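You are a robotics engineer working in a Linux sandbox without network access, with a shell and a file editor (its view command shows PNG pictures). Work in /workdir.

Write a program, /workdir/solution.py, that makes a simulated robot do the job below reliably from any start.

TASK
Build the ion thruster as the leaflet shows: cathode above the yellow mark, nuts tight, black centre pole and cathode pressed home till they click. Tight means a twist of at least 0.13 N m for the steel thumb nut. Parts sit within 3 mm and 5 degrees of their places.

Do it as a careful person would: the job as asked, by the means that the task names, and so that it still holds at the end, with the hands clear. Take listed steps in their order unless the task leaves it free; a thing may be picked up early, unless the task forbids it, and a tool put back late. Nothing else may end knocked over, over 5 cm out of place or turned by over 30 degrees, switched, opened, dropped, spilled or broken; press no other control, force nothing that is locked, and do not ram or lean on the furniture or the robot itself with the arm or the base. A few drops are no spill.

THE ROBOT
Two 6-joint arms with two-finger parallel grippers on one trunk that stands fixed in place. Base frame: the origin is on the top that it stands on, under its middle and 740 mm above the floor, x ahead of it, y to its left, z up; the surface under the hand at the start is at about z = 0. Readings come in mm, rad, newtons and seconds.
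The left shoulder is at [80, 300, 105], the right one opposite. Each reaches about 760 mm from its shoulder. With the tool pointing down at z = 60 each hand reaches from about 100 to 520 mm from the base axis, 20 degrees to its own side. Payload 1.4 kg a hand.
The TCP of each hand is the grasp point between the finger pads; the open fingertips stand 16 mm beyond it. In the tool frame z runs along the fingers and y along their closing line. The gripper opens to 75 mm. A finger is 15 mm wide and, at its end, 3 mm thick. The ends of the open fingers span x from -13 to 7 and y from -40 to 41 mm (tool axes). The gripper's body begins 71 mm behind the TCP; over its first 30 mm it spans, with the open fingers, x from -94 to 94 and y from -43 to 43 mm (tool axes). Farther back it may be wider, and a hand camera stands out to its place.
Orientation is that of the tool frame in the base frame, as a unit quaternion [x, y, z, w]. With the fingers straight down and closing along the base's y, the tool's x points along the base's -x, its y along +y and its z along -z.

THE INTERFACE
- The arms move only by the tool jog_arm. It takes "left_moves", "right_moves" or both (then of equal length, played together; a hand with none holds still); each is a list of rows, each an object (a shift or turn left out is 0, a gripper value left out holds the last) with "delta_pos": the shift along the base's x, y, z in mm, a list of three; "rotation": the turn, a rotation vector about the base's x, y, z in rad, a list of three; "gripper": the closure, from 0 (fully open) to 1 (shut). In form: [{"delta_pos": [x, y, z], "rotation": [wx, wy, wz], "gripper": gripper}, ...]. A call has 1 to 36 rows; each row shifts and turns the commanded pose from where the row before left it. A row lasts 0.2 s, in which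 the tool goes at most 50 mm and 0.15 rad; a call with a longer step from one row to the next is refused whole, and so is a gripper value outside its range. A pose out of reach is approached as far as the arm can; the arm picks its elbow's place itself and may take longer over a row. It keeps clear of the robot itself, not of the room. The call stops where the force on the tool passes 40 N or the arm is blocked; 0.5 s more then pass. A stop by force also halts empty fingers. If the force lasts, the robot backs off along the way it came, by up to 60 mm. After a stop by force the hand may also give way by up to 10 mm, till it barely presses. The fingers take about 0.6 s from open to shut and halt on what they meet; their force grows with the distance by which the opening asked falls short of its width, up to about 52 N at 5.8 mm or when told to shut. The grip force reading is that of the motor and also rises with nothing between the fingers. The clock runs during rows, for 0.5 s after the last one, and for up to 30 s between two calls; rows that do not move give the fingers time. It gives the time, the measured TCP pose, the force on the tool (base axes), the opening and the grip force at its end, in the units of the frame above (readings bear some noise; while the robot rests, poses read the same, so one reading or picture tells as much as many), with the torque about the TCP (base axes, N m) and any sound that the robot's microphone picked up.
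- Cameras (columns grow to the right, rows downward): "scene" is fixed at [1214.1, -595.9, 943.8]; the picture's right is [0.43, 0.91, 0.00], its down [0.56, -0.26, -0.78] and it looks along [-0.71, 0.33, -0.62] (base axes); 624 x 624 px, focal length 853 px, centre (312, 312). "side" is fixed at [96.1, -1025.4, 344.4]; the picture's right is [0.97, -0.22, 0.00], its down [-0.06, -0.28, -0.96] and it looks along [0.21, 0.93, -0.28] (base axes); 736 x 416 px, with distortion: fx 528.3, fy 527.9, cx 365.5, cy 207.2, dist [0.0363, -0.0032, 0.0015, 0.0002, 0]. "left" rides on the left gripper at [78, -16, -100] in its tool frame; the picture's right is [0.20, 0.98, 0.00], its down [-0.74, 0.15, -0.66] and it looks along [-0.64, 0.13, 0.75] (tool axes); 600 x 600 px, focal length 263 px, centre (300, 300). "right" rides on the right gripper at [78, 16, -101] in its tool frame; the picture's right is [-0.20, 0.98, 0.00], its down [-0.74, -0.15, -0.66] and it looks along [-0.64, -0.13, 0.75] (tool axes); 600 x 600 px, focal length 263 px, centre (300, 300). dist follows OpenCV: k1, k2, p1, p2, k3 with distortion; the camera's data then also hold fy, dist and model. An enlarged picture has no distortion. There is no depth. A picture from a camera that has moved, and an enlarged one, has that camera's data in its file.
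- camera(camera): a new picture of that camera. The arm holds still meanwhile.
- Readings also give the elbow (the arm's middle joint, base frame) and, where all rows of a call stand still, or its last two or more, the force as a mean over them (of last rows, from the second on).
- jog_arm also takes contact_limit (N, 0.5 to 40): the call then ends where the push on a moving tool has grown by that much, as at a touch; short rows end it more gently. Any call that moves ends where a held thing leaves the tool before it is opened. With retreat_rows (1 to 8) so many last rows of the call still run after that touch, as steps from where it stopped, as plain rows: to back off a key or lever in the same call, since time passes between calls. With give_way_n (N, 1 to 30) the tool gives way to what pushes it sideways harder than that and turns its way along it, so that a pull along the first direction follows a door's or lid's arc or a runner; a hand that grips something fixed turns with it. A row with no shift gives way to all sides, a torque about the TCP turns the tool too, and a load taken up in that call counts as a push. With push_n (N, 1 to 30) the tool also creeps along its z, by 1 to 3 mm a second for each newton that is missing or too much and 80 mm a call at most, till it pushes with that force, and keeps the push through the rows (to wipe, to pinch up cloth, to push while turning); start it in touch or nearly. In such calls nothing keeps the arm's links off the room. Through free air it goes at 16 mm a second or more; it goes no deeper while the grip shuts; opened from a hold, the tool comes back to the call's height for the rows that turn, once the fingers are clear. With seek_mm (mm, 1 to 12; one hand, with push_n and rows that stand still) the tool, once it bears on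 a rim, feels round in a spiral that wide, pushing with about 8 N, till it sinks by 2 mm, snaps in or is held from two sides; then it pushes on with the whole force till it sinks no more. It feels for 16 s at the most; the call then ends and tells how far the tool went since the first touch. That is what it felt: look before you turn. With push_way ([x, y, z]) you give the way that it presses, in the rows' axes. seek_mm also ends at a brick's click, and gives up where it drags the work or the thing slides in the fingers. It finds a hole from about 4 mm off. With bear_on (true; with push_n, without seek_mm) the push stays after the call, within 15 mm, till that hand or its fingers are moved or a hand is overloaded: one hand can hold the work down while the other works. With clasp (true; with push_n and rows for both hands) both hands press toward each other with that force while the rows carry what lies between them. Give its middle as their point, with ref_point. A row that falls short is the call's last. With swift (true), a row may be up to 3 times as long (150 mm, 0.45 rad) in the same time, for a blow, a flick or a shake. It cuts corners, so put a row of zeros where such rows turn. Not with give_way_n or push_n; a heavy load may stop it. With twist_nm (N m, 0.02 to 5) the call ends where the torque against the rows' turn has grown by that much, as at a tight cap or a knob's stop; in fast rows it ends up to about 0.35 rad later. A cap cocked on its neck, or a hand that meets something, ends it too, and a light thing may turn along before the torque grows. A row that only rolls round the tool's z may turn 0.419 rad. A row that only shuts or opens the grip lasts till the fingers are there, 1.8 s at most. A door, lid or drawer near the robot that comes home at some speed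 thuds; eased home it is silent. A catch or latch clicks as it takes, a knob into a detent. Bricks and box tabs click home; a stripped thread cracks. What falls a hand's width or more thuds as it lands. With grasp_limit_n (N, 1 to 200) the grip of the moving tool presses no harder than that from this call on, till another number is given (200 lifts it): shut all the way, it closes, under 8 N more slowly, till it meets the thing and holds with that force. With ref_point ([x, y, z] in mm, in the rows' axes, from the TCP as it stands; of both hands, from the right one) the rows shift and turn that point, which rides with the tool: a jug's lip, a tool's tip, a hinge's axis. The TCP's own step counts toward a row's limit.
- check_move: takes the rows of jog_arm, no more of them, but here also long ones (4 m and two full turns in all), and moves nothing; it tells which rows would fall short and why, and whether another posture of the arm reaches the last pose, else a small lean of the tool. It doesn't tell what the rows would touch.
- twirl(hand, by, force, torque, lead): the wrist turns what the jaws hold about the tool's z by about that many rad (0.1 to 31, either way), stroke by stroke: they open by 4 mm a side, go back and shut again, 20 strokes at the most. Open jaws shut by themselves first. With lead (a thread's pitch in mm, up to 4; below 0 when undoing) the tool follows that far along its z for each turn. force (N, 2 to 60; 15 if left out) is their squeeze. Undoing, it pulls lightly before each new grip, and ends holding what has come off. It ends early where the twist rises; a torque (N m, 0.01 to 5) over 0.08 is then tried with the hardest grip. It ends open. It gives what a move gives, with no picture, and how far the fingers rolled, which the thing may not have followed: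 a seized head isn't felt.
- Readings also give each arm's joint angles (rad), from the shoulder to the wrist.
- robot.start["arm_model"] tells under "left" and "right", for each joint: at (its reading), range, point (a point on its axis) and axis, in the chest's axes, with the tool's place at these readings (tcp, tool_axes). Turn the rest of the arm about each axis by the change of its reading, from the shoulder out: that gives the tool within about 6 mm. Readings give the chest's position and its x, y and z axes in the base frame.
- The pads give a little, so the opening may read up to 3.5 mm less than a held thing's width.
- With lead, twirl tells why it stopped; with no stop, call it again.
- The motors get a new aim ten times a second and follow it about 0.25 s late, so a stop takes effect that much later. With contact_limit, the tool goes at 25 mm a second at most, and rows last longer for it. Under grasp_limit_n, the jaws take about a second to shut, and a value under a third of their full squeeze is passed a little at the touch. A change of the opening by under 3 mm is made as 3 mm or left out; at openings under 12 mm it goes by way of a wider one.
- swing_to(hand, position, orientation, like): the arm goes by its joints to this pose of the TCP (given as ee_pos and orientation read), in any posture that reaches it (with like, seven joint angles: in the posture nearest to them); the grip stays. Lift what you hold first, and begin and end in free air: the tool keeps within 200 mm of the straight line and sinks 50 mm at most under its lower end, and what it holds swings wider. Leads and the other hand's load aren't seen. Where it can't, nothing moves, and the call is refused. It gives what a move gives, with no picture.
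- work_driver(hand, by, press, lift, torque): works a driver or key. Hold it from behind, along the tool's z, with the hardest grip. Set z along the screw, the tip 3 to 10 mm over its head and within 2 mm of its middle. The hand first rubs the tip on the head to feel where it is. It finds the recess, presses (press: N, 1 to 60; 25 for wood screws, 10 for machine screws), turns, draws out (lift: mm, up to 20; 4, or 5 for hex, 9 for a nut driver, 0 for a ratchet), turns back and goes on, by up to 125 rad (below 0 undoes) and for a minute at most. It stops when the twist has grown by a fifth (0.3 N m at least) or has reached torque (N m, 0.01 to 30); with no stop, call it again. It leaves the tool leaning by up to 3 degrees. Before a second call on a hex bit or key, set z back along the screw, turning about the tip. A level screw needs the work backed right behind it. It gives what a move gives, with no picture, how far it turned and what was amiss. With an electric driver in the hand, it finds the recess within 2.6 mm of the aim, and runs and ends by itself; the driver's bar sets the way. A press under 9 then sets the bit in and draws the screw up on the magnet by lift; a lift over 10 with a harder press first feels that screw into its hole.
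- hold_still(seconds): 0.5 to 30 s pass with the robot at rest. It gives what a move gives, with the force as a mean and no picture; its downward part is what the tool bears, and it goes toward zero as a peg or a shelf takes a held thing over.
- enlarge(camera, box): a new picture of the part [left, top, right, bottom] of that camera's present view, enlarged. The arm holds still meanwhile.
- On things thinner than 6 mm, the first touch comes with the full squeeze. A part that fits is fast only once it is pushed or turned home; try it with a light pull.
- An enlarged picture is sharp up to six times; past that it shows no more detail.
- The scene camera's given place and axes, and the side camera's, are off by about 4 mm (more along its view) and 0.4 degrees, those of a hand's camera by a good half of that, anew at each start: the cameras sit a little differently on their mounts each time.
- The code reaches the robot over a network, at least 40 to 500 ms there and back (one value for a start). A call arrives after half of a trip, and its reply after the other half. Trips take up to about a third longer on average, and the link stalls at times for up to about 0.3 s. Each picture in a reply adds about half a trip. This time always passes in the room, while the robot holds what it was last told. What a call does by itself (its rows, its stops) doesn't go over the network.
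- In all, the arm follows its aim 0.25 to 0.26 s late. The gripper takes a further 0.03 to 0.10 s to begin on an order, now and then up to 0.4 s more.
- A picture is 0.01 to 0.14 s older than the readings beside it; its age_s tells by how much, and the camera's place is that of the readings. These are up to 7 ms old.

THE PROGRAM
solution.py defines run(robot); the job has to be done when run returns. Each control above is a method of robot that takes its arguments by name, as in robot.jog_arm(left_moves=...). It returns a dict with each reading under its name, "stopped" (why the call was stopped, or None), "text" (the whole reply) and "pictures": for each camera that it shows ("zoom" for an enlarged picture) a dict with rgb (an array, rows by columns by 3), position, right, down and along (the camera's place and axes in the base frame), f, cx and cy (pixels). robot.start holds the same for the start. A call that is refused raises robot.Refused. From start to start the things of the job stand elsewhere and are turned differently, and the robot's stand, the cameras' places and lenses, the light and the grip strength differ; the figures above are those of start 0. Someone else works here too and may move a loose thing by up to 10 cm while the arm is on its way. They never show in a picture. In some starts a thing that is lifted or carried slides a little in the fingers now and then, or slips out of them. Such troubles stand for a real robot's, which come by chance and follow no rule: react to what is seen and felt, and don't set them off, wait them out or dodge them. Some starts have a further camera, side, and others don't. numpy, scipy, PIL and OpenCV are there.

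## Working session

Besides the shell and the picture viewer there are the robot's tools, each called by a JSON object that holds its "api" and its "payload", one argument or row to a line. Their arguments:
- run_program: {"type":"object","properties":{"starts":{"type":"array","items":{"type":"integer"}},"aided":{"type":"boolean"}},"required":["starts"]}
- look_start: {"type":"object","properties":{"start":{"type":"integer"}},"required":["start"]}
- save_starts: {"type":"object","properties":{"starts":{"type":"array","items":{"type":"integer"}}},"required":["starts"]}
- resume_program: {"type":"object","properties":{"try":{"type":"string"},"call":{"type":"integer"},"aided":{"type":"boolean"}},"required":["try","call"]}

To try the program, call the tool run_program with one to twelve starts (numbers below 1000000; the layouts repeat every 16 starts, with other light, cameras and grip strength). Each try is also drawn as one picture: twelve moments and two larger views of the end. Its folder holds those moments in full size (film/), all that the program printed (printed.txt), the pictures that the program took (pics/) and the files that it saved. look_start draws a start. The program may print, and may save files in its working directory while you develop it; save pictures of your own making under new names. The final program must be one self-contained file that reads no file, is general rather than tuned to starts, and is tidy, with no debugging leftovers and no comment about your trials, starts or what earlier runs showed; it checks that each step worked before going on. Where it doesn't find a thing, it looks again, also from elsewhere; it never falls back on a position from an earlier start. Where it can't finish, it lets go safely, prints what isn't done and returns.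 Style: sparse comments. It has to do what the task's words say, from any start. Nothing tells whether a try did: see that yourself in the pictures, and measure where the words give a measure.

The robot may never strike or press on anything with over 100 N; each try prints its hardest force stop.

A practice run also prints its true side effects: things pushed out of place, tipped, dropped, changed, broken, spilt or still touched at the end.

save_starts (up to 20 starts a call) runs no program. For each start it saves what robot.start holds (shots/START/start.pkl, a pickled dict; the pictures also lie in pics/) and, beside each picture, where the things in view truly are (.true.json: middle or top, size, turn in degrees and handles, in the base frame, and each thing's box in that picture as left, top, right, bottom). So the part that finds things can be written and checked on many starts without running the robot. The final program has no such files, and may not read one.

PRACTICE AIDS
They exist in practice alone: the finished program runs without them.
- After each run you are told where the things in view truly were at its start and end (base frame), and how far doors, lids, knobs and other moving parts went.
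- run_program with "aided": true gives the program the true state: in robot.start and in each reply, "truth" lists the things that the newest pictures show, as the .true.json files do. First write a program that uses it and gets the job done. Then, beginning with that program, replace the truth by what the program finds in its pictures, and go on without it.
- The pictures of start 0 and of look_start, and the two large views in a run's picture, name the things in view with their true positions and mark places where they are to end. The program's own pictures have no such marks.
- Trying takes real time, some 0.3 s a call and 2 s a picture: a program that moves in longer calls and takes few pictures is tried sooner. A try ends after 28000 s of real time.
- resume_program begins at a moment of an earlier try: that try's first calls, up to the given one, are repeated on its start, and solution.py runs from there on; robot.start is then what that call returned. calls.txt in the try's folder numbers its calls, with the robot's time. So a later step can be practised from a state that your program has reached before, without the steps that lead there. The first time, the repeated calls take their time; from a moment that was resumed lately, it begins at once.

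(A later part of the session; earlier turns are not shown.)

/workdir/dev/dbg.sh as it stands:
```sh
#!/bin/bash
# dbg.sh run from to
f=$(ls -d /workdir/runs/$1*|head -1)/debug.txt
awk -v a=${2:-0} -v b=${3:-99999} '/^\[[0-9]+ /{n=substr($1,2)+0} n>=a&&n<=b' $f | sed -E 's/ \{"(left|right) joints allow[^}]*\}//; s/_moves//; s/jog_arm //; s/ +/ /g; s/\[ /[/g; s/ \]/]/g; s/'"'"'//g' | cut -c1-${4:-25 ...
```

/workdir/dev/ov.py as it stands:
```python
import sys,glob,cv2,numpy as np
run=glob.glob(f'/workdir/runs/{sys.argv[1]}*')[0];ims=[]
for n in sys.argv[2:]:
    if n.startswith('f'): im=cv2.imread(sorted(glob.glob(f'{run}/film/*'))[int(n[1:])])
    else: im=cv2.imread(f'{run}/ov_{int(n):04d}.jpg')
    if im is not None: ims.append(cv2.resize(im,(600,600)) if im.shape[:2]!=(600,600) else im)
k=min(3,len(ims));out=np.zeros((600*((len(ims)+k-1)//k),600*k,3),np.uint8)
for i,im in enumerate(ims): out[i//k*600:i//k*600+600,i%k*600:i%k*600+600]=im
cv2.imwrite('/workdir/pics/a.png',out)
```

{"api": "run_program", "payload": {
  "starts": [1,2,4,5,6,7,8,9,10,11,12,15]
}}

```text
start 1: the program ran to its end; ended at 881 s after 690 calls; force stops 0; side effects: none; picture: runs/021_start1/film.png
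truly, at the start (base frame, mm): small coil middle [235.0, 80.0, 23.0], turned -32.0 degrees; ceramic channel middle [418.0, -337.0, 28.0], turned -68.0 degrees; anode ring middle [542.0, -281.0, 13.0], turned -68.0 degrees; large coil middle [171.0, 120.0, 26.0], turned -32.0 degrees; large coil middle [298.0, 40.0, 26.0], turned -32.0 degrees; large coil middle [241.0, 165.0, 26.0], turned -32.0 degrees; large coil middle [309.0, 122.0, 26.0], turned -32.0 degrees; pole plate middle [571.0, -402.0, 16.0], turned -68.0 degrees; steel thumb nut middle [127.0, 56.0, 12.0], turned -32.0 degrees; steel thumb nut middle [171.0, 28.0, 12.0], turned -32.0 degrees; steel thumb nut middle [215.0, 0.0, 12.0], turned -32.0 degrees; steel thumb nut middle [259.0, -28.0, 12.0], turned -32.0 degrees; centre pole middle [445.0, -415.0, 12.0], turned -68.0 degrees; hollow cathode middle [622.0, -289.0, 12.0], turned -14.0 degrees; blue kit tray middle [508.0, -379.0, 6.0], turned -68.0 degrees; cathode holder middle [470.0, -478.0, 16.0], turned -68.0 degrees
truly, at the end (base frame, mm): small coil middle [392.0, -139.0, 57.0], turned -71.0 degrees; ceramic channel middle [392.0, -139.0, 62.0], turned -37.0 degrees; anode ring middle [393.0, -139.0, 51.0], turned -47.0 degrees; large coil middle [388.0, -193.0, 60.0], turned -40.0 degrees; large coil middle [445.0, -143.0, 60.0], turned -60.0 degrees; large coil middle [338.0, -135.0, 60.0], turned -81.0 degrees; large coil middle [396.0, -86.0, 60.0], turned -40.0 degrees; pole plate middle [392.0, -140.0, 94.0], turned -49.0 degrees; steel thumb nut middle [281.0, 38.0, 13.0], turned -178.0 degrees; steel thumb nut middle [382.0, -96.0, 95.0], turned -77.0 degrees; steel thumb nut middle [324.0, -36.0, 8.0], turned -95.0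 degrees; steel thumb nut middle [445.0, -143.0, 94.0], turned -76.0 degrees; centre pole middle [392.0, -139.0, 90.0], turned -27.0 degrees; hollow cathode middle [649.0, -295.0, 8.0], turned 172.0 degrees; cathode holder middle [470.0, -478.0, 16.0], turned -68.0 degrees; blue kit tray middle [508.0, -379.0, 6.0], turned -68.0 degrees
ion.py", line 1422, in locate
    raise Trouble(f"no {kind.name} was found")
<run_path>.Trouble: no thumb nut was found

start 2: the program ran to its end; ended at 859 s after 640 calls; force stops 0; side effects: none; picture: runs/021_start2/film.png
truly, at the start (base frame, mm): small coil middle [245.0, -69.0, 23.0], turned -66.0 degrees; ceramic channel middle [366.0, -485.0, 28.0], turned -83.0 degrees; anode ring middle [501.0, -461.0, 13.0], turned -83.0 degrees; large coil middle [215.0, 0.0, 26.0], turned -66.0 degrees; large coil middle [275.0, -137.0, 26.0], turned -66.0 degrees; large coil middle [297.0, -2.0, 26.0], turned -66.0 degrees; large coil middle [330.0, -75.0, 26.0], turned -66.0 degrees; pole plate middle [498.0, -586.0, 16.0], turned -83.0 degrees; steel thumb nut middle [142.0, -29.0, 12.0], turned -66.0 degrees; steel thumb nut middle [163.0, -76.0, 12.0], turned -66.0 degrees; steel thumb nut middle [184.0, -124.0, 12.0], turned -66.0 degrees; steel thumb nut middle [205.0, -171.0, 12.0], turned -66.0 degrees; centre pole middle [373.0, -567.0, 12.0], turned -83.0 degrees; hollow cathode middle [366.0, -653.0, 12.0], turned 49.0 degrees; cathode holder middle [383.0, -633.0, 16.0], turned -83.0 degrees; blue kit tray middle [443.0, -548.0, 6.0], turned -83.0 degrees
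truly, at the end (base frame, mm): small coil middle [371.0, -285.0, 57.0], turned -120.0 degrees; ceramic channel middle [370.0, -285.0, 62.0], turned -48.0 degrees; anode ring middle [371.0, -285.0, 51.0], turned -58.0 degrees; large coil middle [336.0, -326.0, 60.0], turned -93.0 degrees; large coil middle [411.0, -320.0, 60.0], turned -112.0 degrees; large coil middle [330.0, -250.0, 60.0], turned -152.0 degrees; large coil middle [406.0, -244.0, 60.0], turned -91.0 degrees; pole plate middle [370.0, -286.0, 94.0], turned -85.0 degrees; steel thumb nut middle [402.0, -243.0, 108.0], turned -132.0 degrees; steel thumb nut middle [429.0, -97.0, 9.0], turned 98.0 degrees; steel thumb nut middle [394.0, -242.0, 95.0], turned -90.0 degrees; steel thumb nut middle [412.0, -320.0, 94.0], turned -113.0 degrees; centre pole middle [371.0, -285.0, 90.0], turned -39.0 degrees; hollow cathode middle [366.0, -653.0, 12.0], turned 49.0 degrees; cathode holder middle [383.0, -633.0, 16.0], turned -83.0 degrees; blue kit tray middle [443.0, -548.0, 6.0], turned -83.0 degrees
ion.py", line 1422, in locate
    raise Trouble(f"no {kind.name} was found")
<run_path>.Trouble: no thumb nut was found

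start 4: the program ran to its end; ended at 569 s after 509 calls; force stops 1, the hardest at 42 N; side effects: ion nut1 is still touched; picture: runs/021_start4/film.png
truly, at the start (base frame, mm): small coil middle [414.0, 78.0, 23.0], turned -100.0 degrees; ceramic channel middle [333.0, -326.0, 28.0], turned -118.0 degrees; anode ring middle [457.0, -384.0, 13.0], turned -118.0 degrees; large coil middle [427.0, 152.0, 26.0], turned -100.0 degrees; large coil middle [401.0, 4.0, 26.0], turned -100.0 degrees; large coil middle [495.0, 104.0, 26.0], turned -100.0 degrees; large coil middle [481.0, 25.0, 26.0], turned -100.0 degrees; pole plate middle [383.0, -484.0, 16.0], turned -118.0 degrees; steel thumb nut middle [351.0, 168.0, 12.0], turned -100.0 degrees; steel thumb nut middle [342.0, 117.0, 12.0], turned -100.0 degrees; steel thumb nut middle [333.0, 66.0, 12.0], turned -100.0 degrees; steel thumb nut middle [323.0, 15.0, 12.0], turned -100.0 degrees; centre pole middle [292.0, -397.0, 12.0], turned -118.0 degrees; hollow cathode middle [426.0, -337.0, 15.0], turned -116.0 degrees; blue kit tray middle [360.0, -421.0, 6.0], turned -118.0 degrees; cathode holder middle [260.0, -457.0, 16.0], turned -118.0 degrees
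truly, at the end (base frame, mm): small coil middle [372.0, -148.0, 57.0], turned -125.0 degrees; ceramic channel middle [372.0, -148.0, 62.0], turned -87.0 degrees; anode ring middle [373.0, -147.0, 51.0], turned -160.0 degrees; large coil middle [333.0, -184.0, 60.0], turned -172.0 degrees; large coil middle [409.0, -187.0, 60.0], turned -142.0 degrees; large coil middle [336.0, -108.0, 60.0], turned -132.0 degrees; large coil middle [412.0, -111.0, 60.0], turned -113.0 degrees; pole plate middle [373.0, -147.0, 94.0], turned -92.0 degrees; steel thumb nut middle [351.0, 168.0, 12.0], turned -100.0 degrees; steel thumb nut middle [400.0, -188.0, 126.0], turned -141.0 degrees; steel thumb nut middle [409.0, -187.0, 99.0], turned -130.0 degrees; steel thumb nut middle [393.0, -189.0, 94.0], turned -126.0 degrees; centre pole middle [373.0, -147.0, 90.0], turned 10.0 degrees; hollow cathode middle [426.0, -337.0, 15.0], turned -118.0 degrees; blue kit tray middle [360.0, -421.0, 6.0], turned -118.0 degrees; leaflet middle [694.0, -203.0, 133.0], turned -95.0 degrees
here is no place to put the {arm.held.kind.name} down")
<run_path>.Trouble: there is no place to put the thumb nut down

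start 5: the program ran to its end; ended at 1283 s after 939 calls; force stops 0; side effects: none; picture: runs/021_start5/film.png
truly, at the start (base frame, mm): small coil middle [312.0, 240.0, 23.0], turned -90.0 degrees; ceramic channel middle [248.0, -212.0, 28.0], turned -99.0 degrees; anode ring middle [383.0, -228.0, 13.0], turned -99.0 degrees; large coil middle [312.0, 315.0, 26.0], turned -90.0 degrees; large coil middle [313.0, 165.0, 26.0], turned -90.0 degrees; large coil middle [387.0, 280.0, 26.0], turned -90.0 degrees; large coil middle [388.0, 200.0, 26.0], turned -90.0 degrees; pole plate middle [346.0, -347.0, 16.0], turned -99.0 degrees; steel thumb nut middle [234.0, 317.0, 12.0], turned -90.0 degrees; steel thumb nut middle [234.0, 265.0, 12.0], turned -90.0 degrees; steel thumb nut middle [235.0, 213.0, 12.0], turned -90.0 degrees; steel thumb nut middle [235.0, 161.0, 12.0], turned -90.0 degrees; centre pole middle [231.0, -293.0, 12.0], turned -99.0 degrees; hollow cathode middle [187.0, -77.0, 8.0], turned 112.0 degrees; blue kit tray middle [303.0, -294.0, 6.0], turned -99.0 degrees; black kit tray middle [312.0, 240.0, 6.0], turned -90.0 degrees
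truly, at the end (base frame, mm): small coil middle [331.0, -18.0, 57.0], turned -123.0 degrees; ceramic channel middle [331.0, -18.0, 62.0], turned -80.0 degrees; anode ring middle [331.0, -18.0, 51.0], turned 48.0 degrees; large coil middle [292.0, -55.0, 60.0], turned 155.0 degrees; large coil middle [368.0, -57.0, 60.0], turned -111.0 degrees; large coil middle [294.0, 21.0, 60.0], turned -131.0 degrees; large coil middle [370.0, 19.0, 60.0], turned -71.0 degrees; pole plate middle [330.0, -17.0, 94.0], turned -92.0 degrees; steel thumb nut middle [353.0, 46.0, 18.0], turned 99.0 degrees; steel thumb nut middle [341.0, 16.0, 94.0], turned -45.0 degrees; steel thumb nut middle [85.0, 133.0, 9.0], turned -33.0 degrees; steel thumb nut middle [368.0, -57.0, 94.0], turned -118.0 degrees; centre pole middle [331.0, -18.0, 90.0], turned -60.0 degrees; hollow cathode middle [187.0, -77.0, 8.0], turned 112.0 degrees; black kit tray middle [313.0, 240.0, 6.0], turned -90.0 degrees; cathode holder middle [220.0, -360.0, 16.0], turned -99.0 degrees
etch
    raise Trouble(f"the {seat.kind.name} could not be taken")
<run_path>.Trouble: the thumb nut could not be taken

start 6: the program ran to its end; ended at 805 s after 568 calls; force stops 0; side effects: ion nut0 is still touched; picture: runs/021_start6/film.png
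truly, at the start (base frame, mm): small coil middle [363.0, 59.0, 23.0], turned -97.0 degrees; ceramic channel middle [267.0, -377.0, 28.0], turned -80.0 degrees; anode ring middle [400.0, -348.0, 13.0], turned -80.0 degrees; large coil middle [371.0, 133.0, 26.0], turned -97.0 degrees; large coil middle [354.0, -16.0, 26.0], turned -97.0 degrees; large coil middle [442.0, 90.0, 26.0], turned -97.0 degrees; large coil middle [432.0, 10.0, 26.0], turned -97.0 degrees; pole plate middle [403.0, -472.0, 16.0], turned -80.0 degrees; steel thumb nut middle [294.0, 145.0, 12.0], turned -97.0 degrees; steel thumb nut middle [288.0, 93.0, 12.0], turned -97.0 degrees; steel thumb nut middle [282.0, 42.0, 12.0], turned -97.0 degrees; steel thumb nut middle [276.0, -10.0, 12.0], turned -97.0 degrees; centre pole middle [277.0, -458.0, 12.0], turned -80.0 degrees; hollow cathode middle [143.0, -378.0, 8.0], turned -8.0 degrees; blue kit tray middle [346.0, -436.0, 6.0], turned -80.0 degrees; leaflet middle [642.0, -216.0, 133.0], turned -96.0 degrees
truly, at the end (base frame, mm): small coil middle [326.0, -155.0, 57.0], turned -119.0 degrees; ceramic channel middle [325.0, -155.0, 62.0], turned -33.0 degrees; anode ring middle [325.0, -156.0, 51.0], turned -46.0 degrees; large coil middle [286.0, -191.0, 60.0], turned -119.0 degrees; large coil middle [361.0, -195.0, 60.0], turned -150.0 degrees; large coil middle [289.0, -115.0, 60.0], turned -129.0 degrees; large coil middle [365.0, -119.0, 60.0], turned -110.0 degrees; pole plate middle [325.0, -155.0, 94.0], turned -93.0 degrees; steel thumb nut middle [358.0, -195.0, 115.0], turned -139.0 degrees; steel thumb nut middle [362.0, -194.0, 99.0], turned -146.0 degrees; steel thumb nut middle [447.0, -279.0, 9.0], turned -51.0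 degrees; steel thumb nut middle [356.0, -269.0, 9.0], turned -92.0 degrees; centre pole middle [326.0, -155.0, 90.0], turned -23.0 degrees; hollow cathode middle [143.0, -378.0, 8.0], turned -8.0 degrees; blue kit tray middle [346.0, -437.0, 6.0], turned -81.0 degrees; leaflet middle [642.0, -216.0, 133.0], turned -96.0 degrees
6, in insert
    raise Trouble(f"the {seat.kind.name} does not go in")
<run_path>.Trouble: the thumb nut does not go in

start 7: the program ran to its end; ended at 373 s after 256 calls; force stops 0; side effects: none; picture: runs/021_start7/film.png
truly, at the start (base frame, mm): small coil middle [431.0, 211.0, 23.0], turned -95.0 degrees; ceramic channel middle [366.0, -257.0, 28.0], turned -78.0 degrees; anode ring middle [498.0, -224.0, 13.0], turned -78.0 degrees; large coil middle [437.0, 286.0, 26.0], turned -95.0 degrees; large coil middle [425.0, 136.0, 26.0], turned -95.0 degrees; large coil middle [509.0, 245.0, 26.0], turned -95.0 degrees; large coil middle [502.0, 165.0, 26.0], turned -95.0 degrees; pole plate middle [505.0, -348.0, 16.0], turned -78.0 degrees; steel thumb nut middle [359.0, 295.0, 12.0], turned -95.0 degrees; steel thumb nut middle [355.0, 243.0, 12.0], turned -95.0 degrees; steel thumb nut middle [351.0, 192.0, 12.0], turned -95.0 degrees; steel thumb nut middle [347.0, 140.0, 12.0], turned -95.0 degrees; centre pole middle [378.0, -338.0, 12.0], turned -78.0 degrees; hollow cathode middle [236.0, -218.0, 8.0], turned -109.0 degrees; blue kit tray middle [447.0, -314.0, 6.0], turned -78.0 degrees; black kit tray middle [431.0, 211.0, 6.0], turned -95.0 degrees
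truly, at the end (base frame, mm): small coil middle [401.0, 220.0, 16.0], turned -110.0 degrees; ceramic channel middle [366.0, -257.0, 28.0], turned -78.0 degrees; anode ring middle [498.0, -224.0, 13.0], turned -78.0 degrees; large coil middle [437.0, 286.0, 26.0], turned -95.0 degrees; large coil middle [425.0, 136.0, 26.0], turned -95.0 degrees; large coil middle [509.0, 245.0, 26.0], turned -95.0 degrees; large coil middle [502.0, 165.0, 26.0], turned -95.0 degrees; pole plate middle [505.0, -348.0, 16.0], turned -78.0 degrees; steel thumb nut middle [359.0, 295.0, 12.0], turned -95.0 degrees; steel thumb nut middle [355.0, 243.0, 12.0], turned -95.0 degrees; steel thumb nut middle [351.0, 192.0, 12.0], turned -95.0 degrees; steel thumb nut middle [347.0, 140.0, 12.0], turned -95.0 degrees; centre pole middle [378.0, -338.0, 12.0], turned -78.0 degrees; hollow cathode middle [236.0, -218.0, 8.0], turned -109.0 degrees; cathode holder middle [392.0, -405.0, 16.0], turned -78.0 degrees
on.py", line 1422, in locate
    raise Trouble(f"no {kind.name} was found")
<run_path>.Trouble: no small coil was found

start 8: the program ran to its end; ended at 655 s after 324 calls; force stops 0; side effects: none; picture: runs/021_start8/film.png
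truly, at the start (base frame, mm): small coil middle [290.0, 224.0, 23.0], turned -79.0 degrees; ceramic channel middle [256.0, -286.0, 28.0], turned -64.0 degrees; anode ring middle [375.0, -220.0, 13.0], turned -64.0 degrees; large coil middle [276.0, 298.0, 26.0], turned -79.0 degrees; large coil middle [303.0, 150.0, 26.0], turned -79.0 degrees; large coil middle [356.0, 277.0, 26.0], turned -79.0 degrees; large coil middle [371.0, 198.0, 26.0], turned -79.0 degrees; pole plate middle [413.0, -339.0, 16.0], turned -64.0 degrees; steel thumb nut middle [199.0, 287.0, 12.0], turned -79.0 degrees; steel thumb nut middle [208.0, 235.0, 12.0], turned -79.0 degrees; steel thumb nut middle [218.0, 184.0, 12.0], turned -79.0 degrees; steel thumb nut middle [227.0, 133.0, 12.0], turned -79.0 degrees; centre pole middle [288.0, -361.0, 12.0], turned -64.0 degrees; hollow cathode middle [177.0, -94.0, 8.0], turned -168.0 degrees; blue kit tray middle [348.0, -320.0, 6.0], turned -64.0 degrees; black kit tray middle [290.0, 224.0, 6.0], turned -79.0 degrees
truly, at the end (base frame, mm): small coil middle [357.0, -51.0, 57.0], turned -112.0 degrees; ceramic channel middle [357.0, -51.0, 62.0], turned -27.0 degrees; anode ring middle [357.0, -51.0, 51.0], turned 62.0 degrees; large coil middle [276.0, 298.0, 26.0], turned -79.0 degrees; large coil middle [303.0, 150.0, 26.0], turned -79.0 degrees; large coil middle [356.0, 277.0, 26.0], turned -79.0 degrees; large coil middle [371.0, 198.0, 26.0], turned -79.0 degrees; pole plate middle [413.0, -339.0, 16.0], turned -64.0 degrees; steel thumb nut middle [199.0, 287.0, 12.0], turned -79.0 degrees; steel thumb nut middle [208.0, 235.0, 12.0], turned -79.0 degrees; steel thumb nut middle [218.0, 184.0, 12.0], turned -79.0 degrees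; steel thumb nut middle [227.0, 133.0, 12.0], turned -79.0 degrees; centre pole middle [357.0, -51.0, 92.0], turned -8.0 degrees; hollow cathode middle [177.0, -94.0, 8.0], turned -168.0 degrees; black kit tray middle [290.0, 224.0, 6.0], turned -79.0 degrees; cathode holder middle [318.0, -422.0, 16.0], turned -64.0 degrees
n.py", line 1422, in locate
    raise Trouble(f"no {kind.name} was found")
<run_path>.Trouble: no centre pole was found

start 9: the program ran to its end; ended at 1029 s after 694 calls; force stops 0; side effects: none; picture: runs/021_start9/film.png
truly, at the start (base frame, mm): small coil middle [319.0, 196.0, 23.0], turned -87.0 degrees; ceramic channel middle [247.0, -230.0, 28.0], turned -90.0 degrees; anode ring middle [383.0, -224.0, 13.0], turned -90.0 degrees; large coil middle [316.0, 271.0, 26.0], turned -87.0 degrees; large coil middle [322.0, 121.0, 26.0], turned -87.0 degrees; large coil middle [392.0, 239.0, 26.0], turned -87.0 degrees; large coil middle [396.0, 159.0, 26.0], turned -87.0 degrees; pole plate middle [365.0, -347.0, 16.0], turned -90.0 degrees; steel thumb nut middle [238.0, 270.0, 12.0], turned -87.0 degrees; steel thumb nut middle [240.0, 218.0, 12.0], turned -87.0 degrees; steel thumb nut middle [242.0, 166.0, 12.0], turned -87.0 degrees; steel thumb nut middle [245.0, 114.0, 12.0], turned -87.0 degrees; centre pole middle [243.0, -312.0, 12.0], turned -90.0 degrees; hollow cathode middle [364.0, -158.0, 17.0], turned 100.0 degrees; blue kit tray middle [315.0, -302.0, 6.0], turned -90.0 degrees; black kit tray middle [319.0, 196.0, 6.0], turned -87.0 degrees
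truly, at the end (base frame, mm): small coil middle [315.0, -52.0, 57.0], turned -126.0 degrees; ceramic channel middle [316.0, -52.0, 62.0], turned -68.0 degrees; anode ring middle [316.0, -52.0, 51.0], turned -61.0 degrees; large coil middle [278.0, -92.0, 60.0], turned 167.0 degrees; large coil middle [355.0, -89.0, 60.0], turned -155.0 degrees; large coil middle [276.0, -16.0, 60.0], turned -130.0 degrees; large coil middle [352.0, -14.0, 60.0], turned -165.0 degrees; pole plate middle [315.0, -52.0, 94.0], turned -88.0 degrees; steel thumb nut middle [257.0, 158.0, 12.0], turned 135.0 degrees; steel thumb nut middle [352.0, -13.0, 94.0], turned -134.0 degrees; steel thumb nut middle [355.0, -89.0, 94.0], turned -126.0 degrees; steel thumb nut middle [328.0, -87.0, 48.0], turned 46.0 degrees; centre pole middle [315.0, -53.0, 90.0], turned -48.0 degrees; hollow cathode middle [363.0, -158.0, 17.0], turned 163.0 degrees; cathode holder middle [242.0, -380.0, 16.0], turned -90.0 degrees; black kit tray middle [319.0, 196.0, 6.0], turned -87.0 degrees
ion.py", line 1422, in locate
    raise Trouble(f"no {kind.name} was found")
<run_path>.Trouble: no thumb nut was found

start 10: the program ran to its end; ended at 886 s after 640 calls; force stops 0; side effects: none; picture: runs/021_start10/film.png
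truly, at the start (base frame, mm): small coil middle [335.0, 141.0, 23.0], turned -107.0 degrees; ceramic channel middle [278.0, -336.0, 28.0], turned -113.0 degrees; anode ring middle [406.0, -384.0, 13.0], turned -113.0 degrees; large coil middle [357.0, 213.0, 26.0], turned -107.0 degrees; large coil middle [314.0, 69.0, 26.0], turned -107.0 degrees; large coil middle [418.0, 158.0, 26.0], turned -107.0 degrees; large coil middle [395.0, 81.0, 26.0], turned -107.0 degrees; pole plate middle [341.0, -490.0, 16.0], turned -113.0 degrees; steel thumb nut middle [283.0, 238.0, 12.0], turned -107.0 degrees; steel thumb nut middle [268.0, 188.0, 12.0], turned -107.0 degrees; steel thumb nut middle [253.0, 138.0, 12.0], turned -107.0 degrees; steel thumb nut middle [238.0, 89.0, 12.0], turned -107.0 degrees; centre pole middle [242.0, -410.0, 12.0], turned -113.0 degrees; hollow cathode middle [225.0, -180.0, 8.0], turned -116.0 degrees; black kit tray middle [335.0, 141.0, 6.0], turned -107.0 degrees; blue kit tray middle [313.0, -429.0, 6.0], turned -113.0 degrees
truly, at the end (base frame, mm): small coil middle [352.0, -137.0, 57.0], turned -137.0 degrees; ceramic channel middle [351.0, -137.0, 62.0], turned -72.0 degrees; anode ring middle [351.0, -138.0, 51.0], turned -71.0 degrees; large coil middle [314.0, -176.0, 60.0], turned 155.0 degrees; large coil middle [391.0, -174.0, 60.0], turned -166.0 degrees; large coil middle [313.0, -100.0, 60.0], turned -145.0 degrees; large coil middle [389.0, -98.0, 60.0], turned -125.0 degrees; pole plate middle [351.0, -137.0, 94.0], turned -89.0 degrees; steel thumb nut middle [370.0, -82.0, 18.0], turned 65.0 degrees; steel thumb nut middle [390.0, -174.0, 94.0], turned 174.0 degrees; steel thumb nut middle [361.0, -155.0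, 93.0], turned -58.0 degrees; steel thumb nut middle [374.0, -140.0, 95.0], turned 110.0 degrees; centre pole middle [352.0, -137.0, 90.0], turned -51.0 degrees; hollow cathode middle [225.0, -180.0, 8.0], turned -116.0 degrees; cathode holder middle [216.0, -472.0, 16.0], turned -113.0 degrees; blue kit tray middle [313.0, -429.0, 6.0], turned -113.0 degrees
ion.py", line 1422, in locate
    raise Trouble(f"no {kind.name} was found")
<run_path>.Trouble: no thumb nut was found

start 11: the program ran to its end; ended at 703 s after 510 calls; force stops 0; side effects: none; picture: runs/021_start11/film.png
truly, at the start (base frame, mm): small coil middle [305.0, 36.0, 23.0], turned -118.0 degrees; ceramic channel middle [223.0, -414.0, 28.0], turned -111.0 degrees; anode ring middle [352.0, -457.0, 13.0], turned -111.0 degrees; large coil middle [341.0, 102.0, 26.0], turned -118.0 degrees; large coil middle [269.0, -30.0, 26.0], turned -118.0 degrees; large coil middle [390.0, 36.0, 26.0], turned -118.0 degrees; large coil middle [352.0, -35.0, 26.0], turned -118.0 degrees; pole plate middle [291.0, -566.0, 16.0], turned -111.0 degrees; steel thumb nut middle [273.0, 142.0, 12.0], turned -118.0 degrees; steel thumb nut middle [249.0, 96.0, 12.0], turned -118.0 degrees; steel thumb nut middle [224.0, 50.0, 12.0], turned -118.0 degrees; steel thumb nut middle [199.0, 4.0, 12.0], turned -118.0 degrees; centre pole middle [190.0, -489.0, 12.0], turned -111.0 degrees; hollow cathode middle [369.0, -501.0, 12.0], turned 161.0 degrees; cathode holder middle [165.0, -552.0, 16.0], turned -111.0 degrees; blue kit tray middle [261.0, -505.0, 6.0], turned -111.0 degrees
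truly, at the end (base frame, mm): small coil middle [334.0, -236.0, 57.0], turned -161.0 degrees; ceramic channel middle [334.0, -237.0, 62.0], turned -65.0 degrees; anode ring middle [334.0, -237.0, 51.0], turned -73.0 degrees; large coil middle [294.0, -272.0, 60.0], turned -151.0 degrees; large coil middle [374.0, -200.0, 60.0], turned -151.0 degrees; large coil middle [298.0, -196.0, 60.0], turned 179.0 degrees; large coil middle [370.0, -276.0, 60.0], turned -171.0 degrees; pole plate middle [334.0, -236.0, 94.0], turned -93.0 degrees; steel thumb nut middle [475.0, -142.0, 9.0], turned -107.0 degrees; steel thumb nut middle [494.0, -250.0, 8.0], turned -133.0 degrees; steel thumb nut middle [502.0, -283.0, 9.0], turned -80.0 degrees; steel thumb nut middle [358.0, -275.0, 95.0], turned -88.0 degrees; centre pole middle [334.0, -236.0, 90.0], turned -44.0 degrees; hollow cathode middle [369.0, -501.0, 12.0], turned 160.0 degrees; leaflet middle [625.0, -381.0, 133.0], turned -80.0 degrees; blue kit tray middle [261.0, -505.0, 6.0], turned -111.0 degrees
nt
    raise Trouble(f"the {part.kind.name} is not in its place")
<run_path>.Trouble: the thumb nut is not in its place

start 12: the program ran to its end; ended at 873 s after 588 calls; force stops 0; side effects: none; picture: runs/021_start12/film.png
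truly, at the start (base frame, mm): small coil middle [279.0, 14.0, 23.0], turned -68.0 degrees; ceramic channel middle [218.0, -423.0, 28.0], turned -114.0 degrees; anode ring middle [345.0, -473.0, 13.0], turned -114.0 degrees; large coil middle [251.0, 84.0, 26.0], turned -68.0 degrees; large coil middle [307.0, -56.0, 26.0], turned -68.0 degrees; large coil middle [334.0, 79.0, 26.0], turned -68.0 degrees; large coil middle [363.0, 5.0, 26.0], turned -68.0 degrees; pole plate middle [279.0, -578.0, 16.0], turned -114.0 degrees; steel thumb nut middle [178.0, 58.0, 12.0], turned -68.0 degrees; steel thumb nut middle [197.0, 9.0, 12.0], turned -68.0 degrees; steel thumb nut middle [216.0, -39.0, 12.0], turned -68.0 degrees; steel thumb nut middle [235.0, -87.0, 12.0], turned -68.0 degrees; centre pole middle [181.0, -497.0, 12.0], turned -114.0 degrees; hollow cathode middle [211.0, -552.0, 12.0], turned 121.0 degrees; leaflet middle [653.0, -266.0, 133.0], turned -89.0 degrees; blue kit tray middle [251.0, -517.0, 6.0], turned -114.0 degrees
truly, at the end (base frame, mm): small coil middle [376.0, -257.0, 57.0], turned -120.0 degrees; ceramic channel middle [376.0, -257.0, 62.0], turned -66.0 degrees; anode ring middle [376.0, -257.0, 51.0], turned -59.0 degrees; large coil middle [337.0, -295.0, 60.0], turned -79.0 degrees; large coil middle [413.0, -296.0, 60.0], turned -110.0 degrees; large coil middle [339.0, -218.0, 60.0], turned -140.0 degrees; large coil middle [415.0, -220.0, 60.0], turned -101.0 degrees; pole plate middle [376.0, -258.0, 94.0], turned -91.0 degrees; steel thumb nut middle [458.0, -235.0, 9.0], turned 42.0 degrees; steel thumb nut middle [548.0, -211.0, 11.0], turned -42.0 degrees; steel thumb nut middle [404.0, -222.0, 95.0], turned -87.0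 degrees; steel thumb nut middle [413.0, -296.0, 94.0], turned -123.0 degrees; centre pole middle [376.0, -257.0, 90.0], turned -55.0 degrees; hollow cathode middle [215.0, -550.0, 12.0], turned 35.0 degrees; cathode holder middle [154.0, -559.0, 16.0], turned -114.0 degrees; blue kit tray middle [251.0, -517.0, 6.0], turned -114.0 degrees
ion.py", line 1422, in locate
    raise Trouble(f"no {kind.name} was found")
<run_path>.Trouble: no thumb nut was found

start 15: the program ran to its end; ended at 438 s after 282 calls; force stops 0; side effects: none; picture: runs/021_start15/film.png
truly, at the start (base frame, mm): small coil middle [376.0, 96.0, 23.0], turned -111.0 degrees; ceramic channel middle [235.0, -278.0, 28.0], turned -109.0 degrees; anode ring middle [366.0, -317.0, 13.0], turned -109.0 degrees; large coil middle [402.0, 166.0, 26.0], turned -111.0 degrees; large coil middle [349.0, 25.0, 26.0], turned -111.0 degrees; large coil middle [460.0, 107.0, 26.0], turned -111.0 degrees; large coil middle [432.0, 32.0, 26.0], turned -111.0 degrees; pole plate middle [309.0, -427.0, 16.0], turned -109.0 degrees; steel thumb nut middle [331.0, 196.0, 12.0], turned -111.0 degrees; steel thumb nut middle [312.0, 147.0, 12.0], turned -111.0 degrees; steel thumb nut middle [294.0, 99.0, 12.0], turned -111.0 degrees; steel thumb nut middle [275.0, 50.0, 12.0], turned -111.0 degrees; centre pole middle [205.0, -354.0, 12.0], turned -109.0 degrees; hollow cathode middle [167.0, -394.0, 12.0], turned -90.0 degrees; blue kit tray middle [276.0, -368.0, 6.0], turned -109.0 degrees; black kit tray middle [376.0, 96.0, 6.0], turned -111.0 degrees
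truly, at the end (base frame, mm): small coil middle [375.0, -145.0, 57.0], turned -136.0 degrees; ceramic channel middle [375.0, -145.0, 62.0], turned -75.0 degrees; anode ring middle [375.0, -145.0, 51.0], turned -165.0 degrees; large coil middle [402.0, 166.0, 26.0], turned -111.0 degrees; large coil middle [349.0, 25.0, 26.0], turned -111.0 degrees; large coil middle [460.0, 107.0, 26.0], turned -111.0 degrees; large coil middle [432.0, 32.0, 26.0], turned -111.0 degrees; pole plate middle [309.0, -427.0, 16.0], turned -109.0 degrees; steel thumb nut middle [331.0, 196.0, 12.0], turned -111.0 degrees; steel thumb nut middle [312.0, 147.0, 12.0], turned -111.0 degrees; steel thumb nut middle [294.0, 99.0, 12.0], turned -111.0 degrees; steel thumb nut middle [275.0, 50.0, 12.0], turned -111.0 degrees; centre pole middle [246.0, -423.0, 15.0], turned 162.0 degrees; hollow cathode middle [162.0, -407.0, 12.0], turned -89.0 degrees; cathode holder middle [185.0, -433.0, 16.0], turned -98.0 degrees; blue kit tray middle [276.0, -368.0, 6.0], turned -109.0 degrees
n.py", line 1422, in locate
    raise Trouble(f"no {kind.name} was found")
<run_path>.Trouble: no centre pole was found
```

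```bash
cd /workdir; cat > dev/tr.sh <<'EOF'
#!/bin/bash
# tr.sh RUN : troubles and sounds per start
for d in $(ls -dv /workdir/runs/$1*); do echo "== $(basename $d) $(grep SAVED $d/debug.txt | tail -1 | cut -d' ' -f1-5)"; grep -E "(mount|press|tighten|survey|recover) TROUBLE|'heard'" $d/debug.txt | sed -E "s/ +(jog_arm|hold_still).*'heard': '([a-z, ]*)'.*/ heard \2/; s/ TROUBLE//; s/ [0-9]+s\]/]/" | cut -c1-${2:-80} | tr '\n' ';'; echo; done
EOF
chmod +x dev/tr.sh; dev/tr.sh 021
```

```text
== 021_start1 [455 872s] SAVED 455 s12
[199] heard snap;[478] heard thud;[480] mount the thumb nut is not in its place;[511] mount the thumb nut is not in its place;[537] heard thud;[538] mount the thumb nut is not in its place;[690] mount no thumb nut was found;
== 021_start2 [425 849s] SAVED 425 s12
[67] mount the small coil is not where it was;[187] heard snap;[452] mount the thumb nut is not in its place;[479] mount the thumb nut is not in its place;[498] heard thud;[511] mount the thumb nut is not in its place;[640] mount no thumb nut was found;
== 021_start4 [343 651s] SAVED 343 s10
[175] heard snap;[312] mount the pole plate slipped out of the fingers;[371] mount the thumb nut is not in its place;[397] mount the thumb nut is not in its place;[432] mount the thumb nut does not go in;[507] mount the thumb nut does not go in;[509] recover there is no place to put the thumb nut down;
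== 021_start5 [413 838s] SAVED 413 s12
[188] heard snap;[422] mount the thumb nut is not where it was;[459] mount the thumb nut is not in its place;[488] mount the thumb nut is not in its place;[511] heard thud;[513] mount the thumb nut is not in its place;[724] mount the thumb nut could not be taken;[939] mount the thumb nut could not be taken;
== 021_start6 [316 717s] SAVED 316 s10
[122] mount the anode ring is not where it was;[185] heard snap;[342] mount the thumb nut is not in its place;[367] mount the thumb nut is not in its place;[398] heard thud;[406] mount the thumb nut is not in its place;[477] mount the thumb nut does not go in;[520] mount the thumb nut does not go in;[568] mount the thumb nut does not go in;
== 021_start7 [76 167s] SAVED 76 survey
[90] mount the small coil slipped out of the fingers;[111] mount the small coil slipped out of the fingers;[256] mount no small coil was found;
== 021_start8 [146 409s] SAVED 146 s3
[178] mount the centre pole is not in its place;[324] mount no centre pole was found;
== 021_start9 [533 1096s] SAVED 533 s14
[68] mount the small coil is not where it was;[85] mount the small coil slipped out of the fingers;[194] heard snap;[346] heard thud;[348] mount the thumb nut is not in its place;[554] heard thud;[557] mount the thumb nut is not in its place;[694] mount no thumb nut was found;
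== 021_start10 [485 967s] SAVED 485 s12
[184] heard snap;[370] mount the thumb nut is not in its place;[395] mount the thumb nut is not in its place;[510] heard thud;[513] mount the thumb nut is not in its place;[640] mount no thumb nut was found;
== 021_start11 [305 667s] SAVED 305 s10
[102] mount the ceramic channel slipped out of the fingers;[184] heard snap;[336] mount the thumb nut is not in its place;[377] mount the thumb nut is not in its place;[399] mount the thumb nut is not in its place;[434] mount the thumb nut does not go in;[466] mount the thumb nut is not in its place;[508] heard thud;[510] mount the thumb nut is not in its place;
== 021_start12 [393 846s] SAVED 393 s12
[122] mount the anode ring is not where it was;[140] mount the anode ring slipped out of the fingers;[197] heard snap;[417] mount the thumb nut is not in its place;[439] heard thud;[441] mount the thumb nut is not in its place;[462] heard thud;[464] mount the thumb nut is not in its place;[588] mount no thumb nut was found;
== 021_start15 [138 349s] SAVED 138 s3
[150] mount the centre pole slipped out of the fingers;[282] mount no centre pole was found;
```

```bash
cd /workdir && dev/dbg.sh 021_start6 328 343 230; echo; dev/dbg.sh 021_start12 404 418 230
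```

```text
[328 736s] {right: 1, contact_limit: 12} [287.4 -27.5 27.2] F [-0.2 0.2 0.8] M [0. 0.02 0.05] gap 31.7 0.1 
[329 738s] {right: 1, grasp_limit_n: 50} [287. -27.2 27.2] F [0.3 -0.2 1.2] M [-0.03 -0.02 0.02] gap 16.5 54.2 
[330 740s] {right: 3} [287.2 -28.7 53.9] F [-0.5 0.3 -0.9] M [-0.02 -0.01 0.] gap 16.5 54.3 
[331 741s] {right: 1} [286.8 -27.5 58.3] F [-1. -0.7 -0.1] M [0. -0.02 0.02] gap 16.5 53.6 
[331 741s] fetch -> right
[331 741s] bring right .
[332 747s] {right: 12} [362.3 -200.6 147.3] F [1.2 0.5 0.3] M [-0.01 0.01 0.01] gap 16.5 54.2 
[333 748s] fit sight_thruster measure thruster 0.73/1126 [-0.29 0.04 0.07 0.03 0.05 0.08] at [325.7 -154.3 0.1] f=476
[334 750s] fit bring check_hold thumb nut 0.69/139 [2.25 -0.32 -1.98 0.4 -1.75 -0.08] at [366.2 -192.3 124.3] f=1579
[334 750s] bring -> opt(cost=0.15 above=[0.32 0.34 1.38 1.41 0.01 -0.02] gap=26.00)
[335 753s] {right: 1} [359.5 -202.8 134.6] F [-1.7 -0.1 1.1] M [0. 0.03 0.] gap 16.5 53.8 
[335 753s] insert
[336 755s] {right: 2, contact_limit: 12} [359.5 -202. 128.4] F [0.1 -0.4 -0.4] M [0.01 0.02 -0.01] gap 16.5 54.1 
[337 756s] fit sight_thruster measure thruster 0.77/253 [-0.17 -0.48 0.42 0.01 0.06 0.04] at [325.2 -154.4 0.4] f=1128
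[337 756s] fit look check_hold thumb nut 0.74/139 [0.16 -0.07 -0.17 -0.08 -0. -0.01] at [361.3 -194.4 102.5] f=1128
[337 756s] MISS True [-0.51 0.04 16.4 0.04 0.07 0.13]
[338 760s] {right: 4, contact_limit: 8} [359.1 -201.7 122.9] F [2.2 0.1 4.1] M [0. -0.05 0.02] gap 16.5 54.1 
[339 763s] {right: 2, contact_limit: 8} [358.7 -202.2 123.3] F [-1.3 -0.9 -0.3] M [-0.03 -0.02 0.03] gap 16.5 54.1 {stopped: row 2 (right hand): the force on the tool changed by as much as was asked; the commanded p, stopped in ro
[340 765s] {right: 1} [358.9 -202.1 122.7] F [-0.8 -0.2 -0.5] M [-0.02 0.03 0.01] gap 26.4 0.0 
[341 766s] {right: 3} [358.8 -201.7 151.3] F [-0.4 -0.2 -0.9] M [0.04 -0.03 0.] gap 26.4 0.1 
[341 766s] examine right seat thumb nut[38. 38. 86.]
[342 768s] fit sight_thruster measure thruster 0.40/462 [-0.23 -0.18 0.19 0. -0.07 0.08] at [325.4 -154.3 0.2] f=1273
[342 768s] fit g examine thumb nut 0.07/199 [-0.42 0.82 5.24 -0.24 0.09 -0.] at [362.7 -193.9 95.2] f=1273
[342 768s] mount TROUBLE the thumb nut is not in its place
[342 768s] recover
[342 768s] mount seat thumb nut[38. 38. 86.]
[342 768s] fetch seat thumb nut[38. 38. 86.]
[342 768s] locate thumb nut
[342 768s] locate -> [thumb nut@[294. 146. 11.], thumb nut@[283. 43. 11.], thumb nut@[289. 96. 11.]]
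[342 768s] plan thumb nut@[283. 43. 11.] site[362. -194. 91.]
[342 768s] plan -> opt(cost=0.15 arm=right above=[0.94 0.67 1.2 1.24 0.01 0.03] part=thumb nut@[283. 43. 11.] goal=site[362. -194. 91.])
[343 771s] {right: 9} [296.9 24.7 139.9] F [0.4 1.4 0.4] M [-0.01 0.01 0.04] gap 26.4 0.0 

[404 869s] {right: 1} [214.9 -40.8 57.4] F [0.3 -2.3 -1.2] M [0.05 -0.04 -0.05] gap 16.5 50.7 
[404 869s] fetch -> right
[404 869s] bring right .
[405 875s] {right: 16} [410.9 -222.1 148.1] F [-2.8 -0.5 -1.7] M [-0.02 -0.07 0.] gap 16.5 50.9 
[406 876s] fit sight_thruster measure thruster 0.80/1118 [-0.64 -0.49 -0.03 -0.2 0. -0.02] at [374.6 -256.4 -0.] f=464
[407 877s] fit bring check_hold thumb nut 0.76/138 [0.59 -0.33 -1.02 0.88 -0.21 -0.17] at [414. -221.9 125.7] f=1579
[407 878s] bring -> opt(cost=0.13 above=[0.21 0.41 1.29 1.33 -0.01 0.08] gap=26.00)
[408 879s] {right: 1} [412.4 -220.1 133.] F [-2.1 -1.7 -2.1] M [0.01 0.01 -0.03] gap 16.5 51.2 
[408 879s] insert
[409 880s] {right: 2, contact_limit: 12} [411. -220.4 124.2] F [1.1 0.8 1.] M [0.02 0.04 0.02] gap 16.5 51.1 
[410 881s] fit sight_thruster measure thruster 0.80/178 [0.03 0.8 -0.36 0.24 -0.11 0.44] at [375.9 -257.1 -0.4] f=1128
[410 881s] fit look check_hold thumb nut 0.75/138 [0.06 -0.03 -0.08 -0.07 0.06 -0.01] at [412.8 -220.7 101.4] f=1128
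[410 881s] MISS True [-1.3 -0.21 15.02 0.12 0.26 0.07]
[411 883s] {right: 2, contact_limit: 12} [412.8 -220.2 126.2] F [0.9 -0.7 1.1] M [0.01 0.03 0.02] gap 16.5 50.6 
[412 884s] fit sight_thruster measure thruster 0.77/164 [-0.05 0.4 -0.49 0.16 -0.08 0.18] at [375.5 -257. -0.5] f=1128
[412 884s] fit look check_hold thumb nut 0.75/138 [-0.03 0.05 0.05 0.12 -0.06 0.01] at [414.5 -220.1 103.7] f=1128
[412 884s] MISS True [0.51 -0.28 17.27 0.37 -0.12 -0.29]
[413 887s] {right: 4, contact_limit: 8} [411.8 -219.8 120.2] F [2.2 -0.1 4.4] M [-0.01 0. -0.01] gap 16.5 51.0 
[414 889s] {right: 2, contact_limit: 8} [411.5 -219.9 119.8] F [-3.7 -0.4 1.3] M [0. -0.01 -0.01] gap 16.5 51.1 {stopped: row 2 (right hand): the force on the tool changed by as much as was asked; the commanded p, stopped in row 2
[415 890s] {right: 1} [411.6 -220.5 119.6] F [-1.2 0. 0.3] M [-0.01 0. -0.01] gap 26.4 0.0 
[416 891s] {right: 3} [412.2 -220.1 148.8] F [-1.3 0.1 -0.8] M [-0.05 0. -0.02] gap 26.4 0.0 
[416 891s] examine right seat thumb nut[-38. 38. 86.]
[417 892s] fit sight_thruster measure thruster 0.39/381 [-0.22 0.52 -0.64 0.23 -0.08 0.41] at [375.6 -256.9 -0.6] f=1253
[417 892s] fit g examine thumb nut 0.03/201 [-0.28 0.56 3.96 -0.44 0.07 -0.] at [414.6 -219.8 94.] f=1253
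[417 892s] mount TROUBLE the thumb nut is not in its place
[417 892s] recover
[417 892s] mount seat thumb nut[-38. 38. 86.]
[417 892s] fetch seat thumb nut[-38. 38. 86.]
[417 892s] locate thumb nut
[417 892s] locate -> [thumb nut@[178. 61. 10.], thumb nut@[197. 12. 11.]]
[417 892s] plan thumb nut@[197. 12. 11.] site[414. -220. 91.]
[417 892s] plan -> opt(cost=0.16 arm=right above=[1.13 0.31 1.72 0.98 -0.03 0.11] part=thumb nut@[197. 12. 11.] goal=site[414. -220. 91.])
[418 895s] {right: 13} [194.2 5.8 144.7] F [0.3 0.2 0.6] M [-0.01 0.01 0.04] gap 26.4 0.0 
```

```bash
cd /workdir && python dev/ov.py 021_start6 334 337 342 && cp pics/a.png pics/b.png && python dev/ov.py 021_start12 412 417 441 && python -c "
import cv2,numpy as np
cv2.imwrite('pics/a.png',np.vstack([cv2.imread('pics/b.png'),cv2.imread('pics/a.png')]))"
```

```text
(no output)
```

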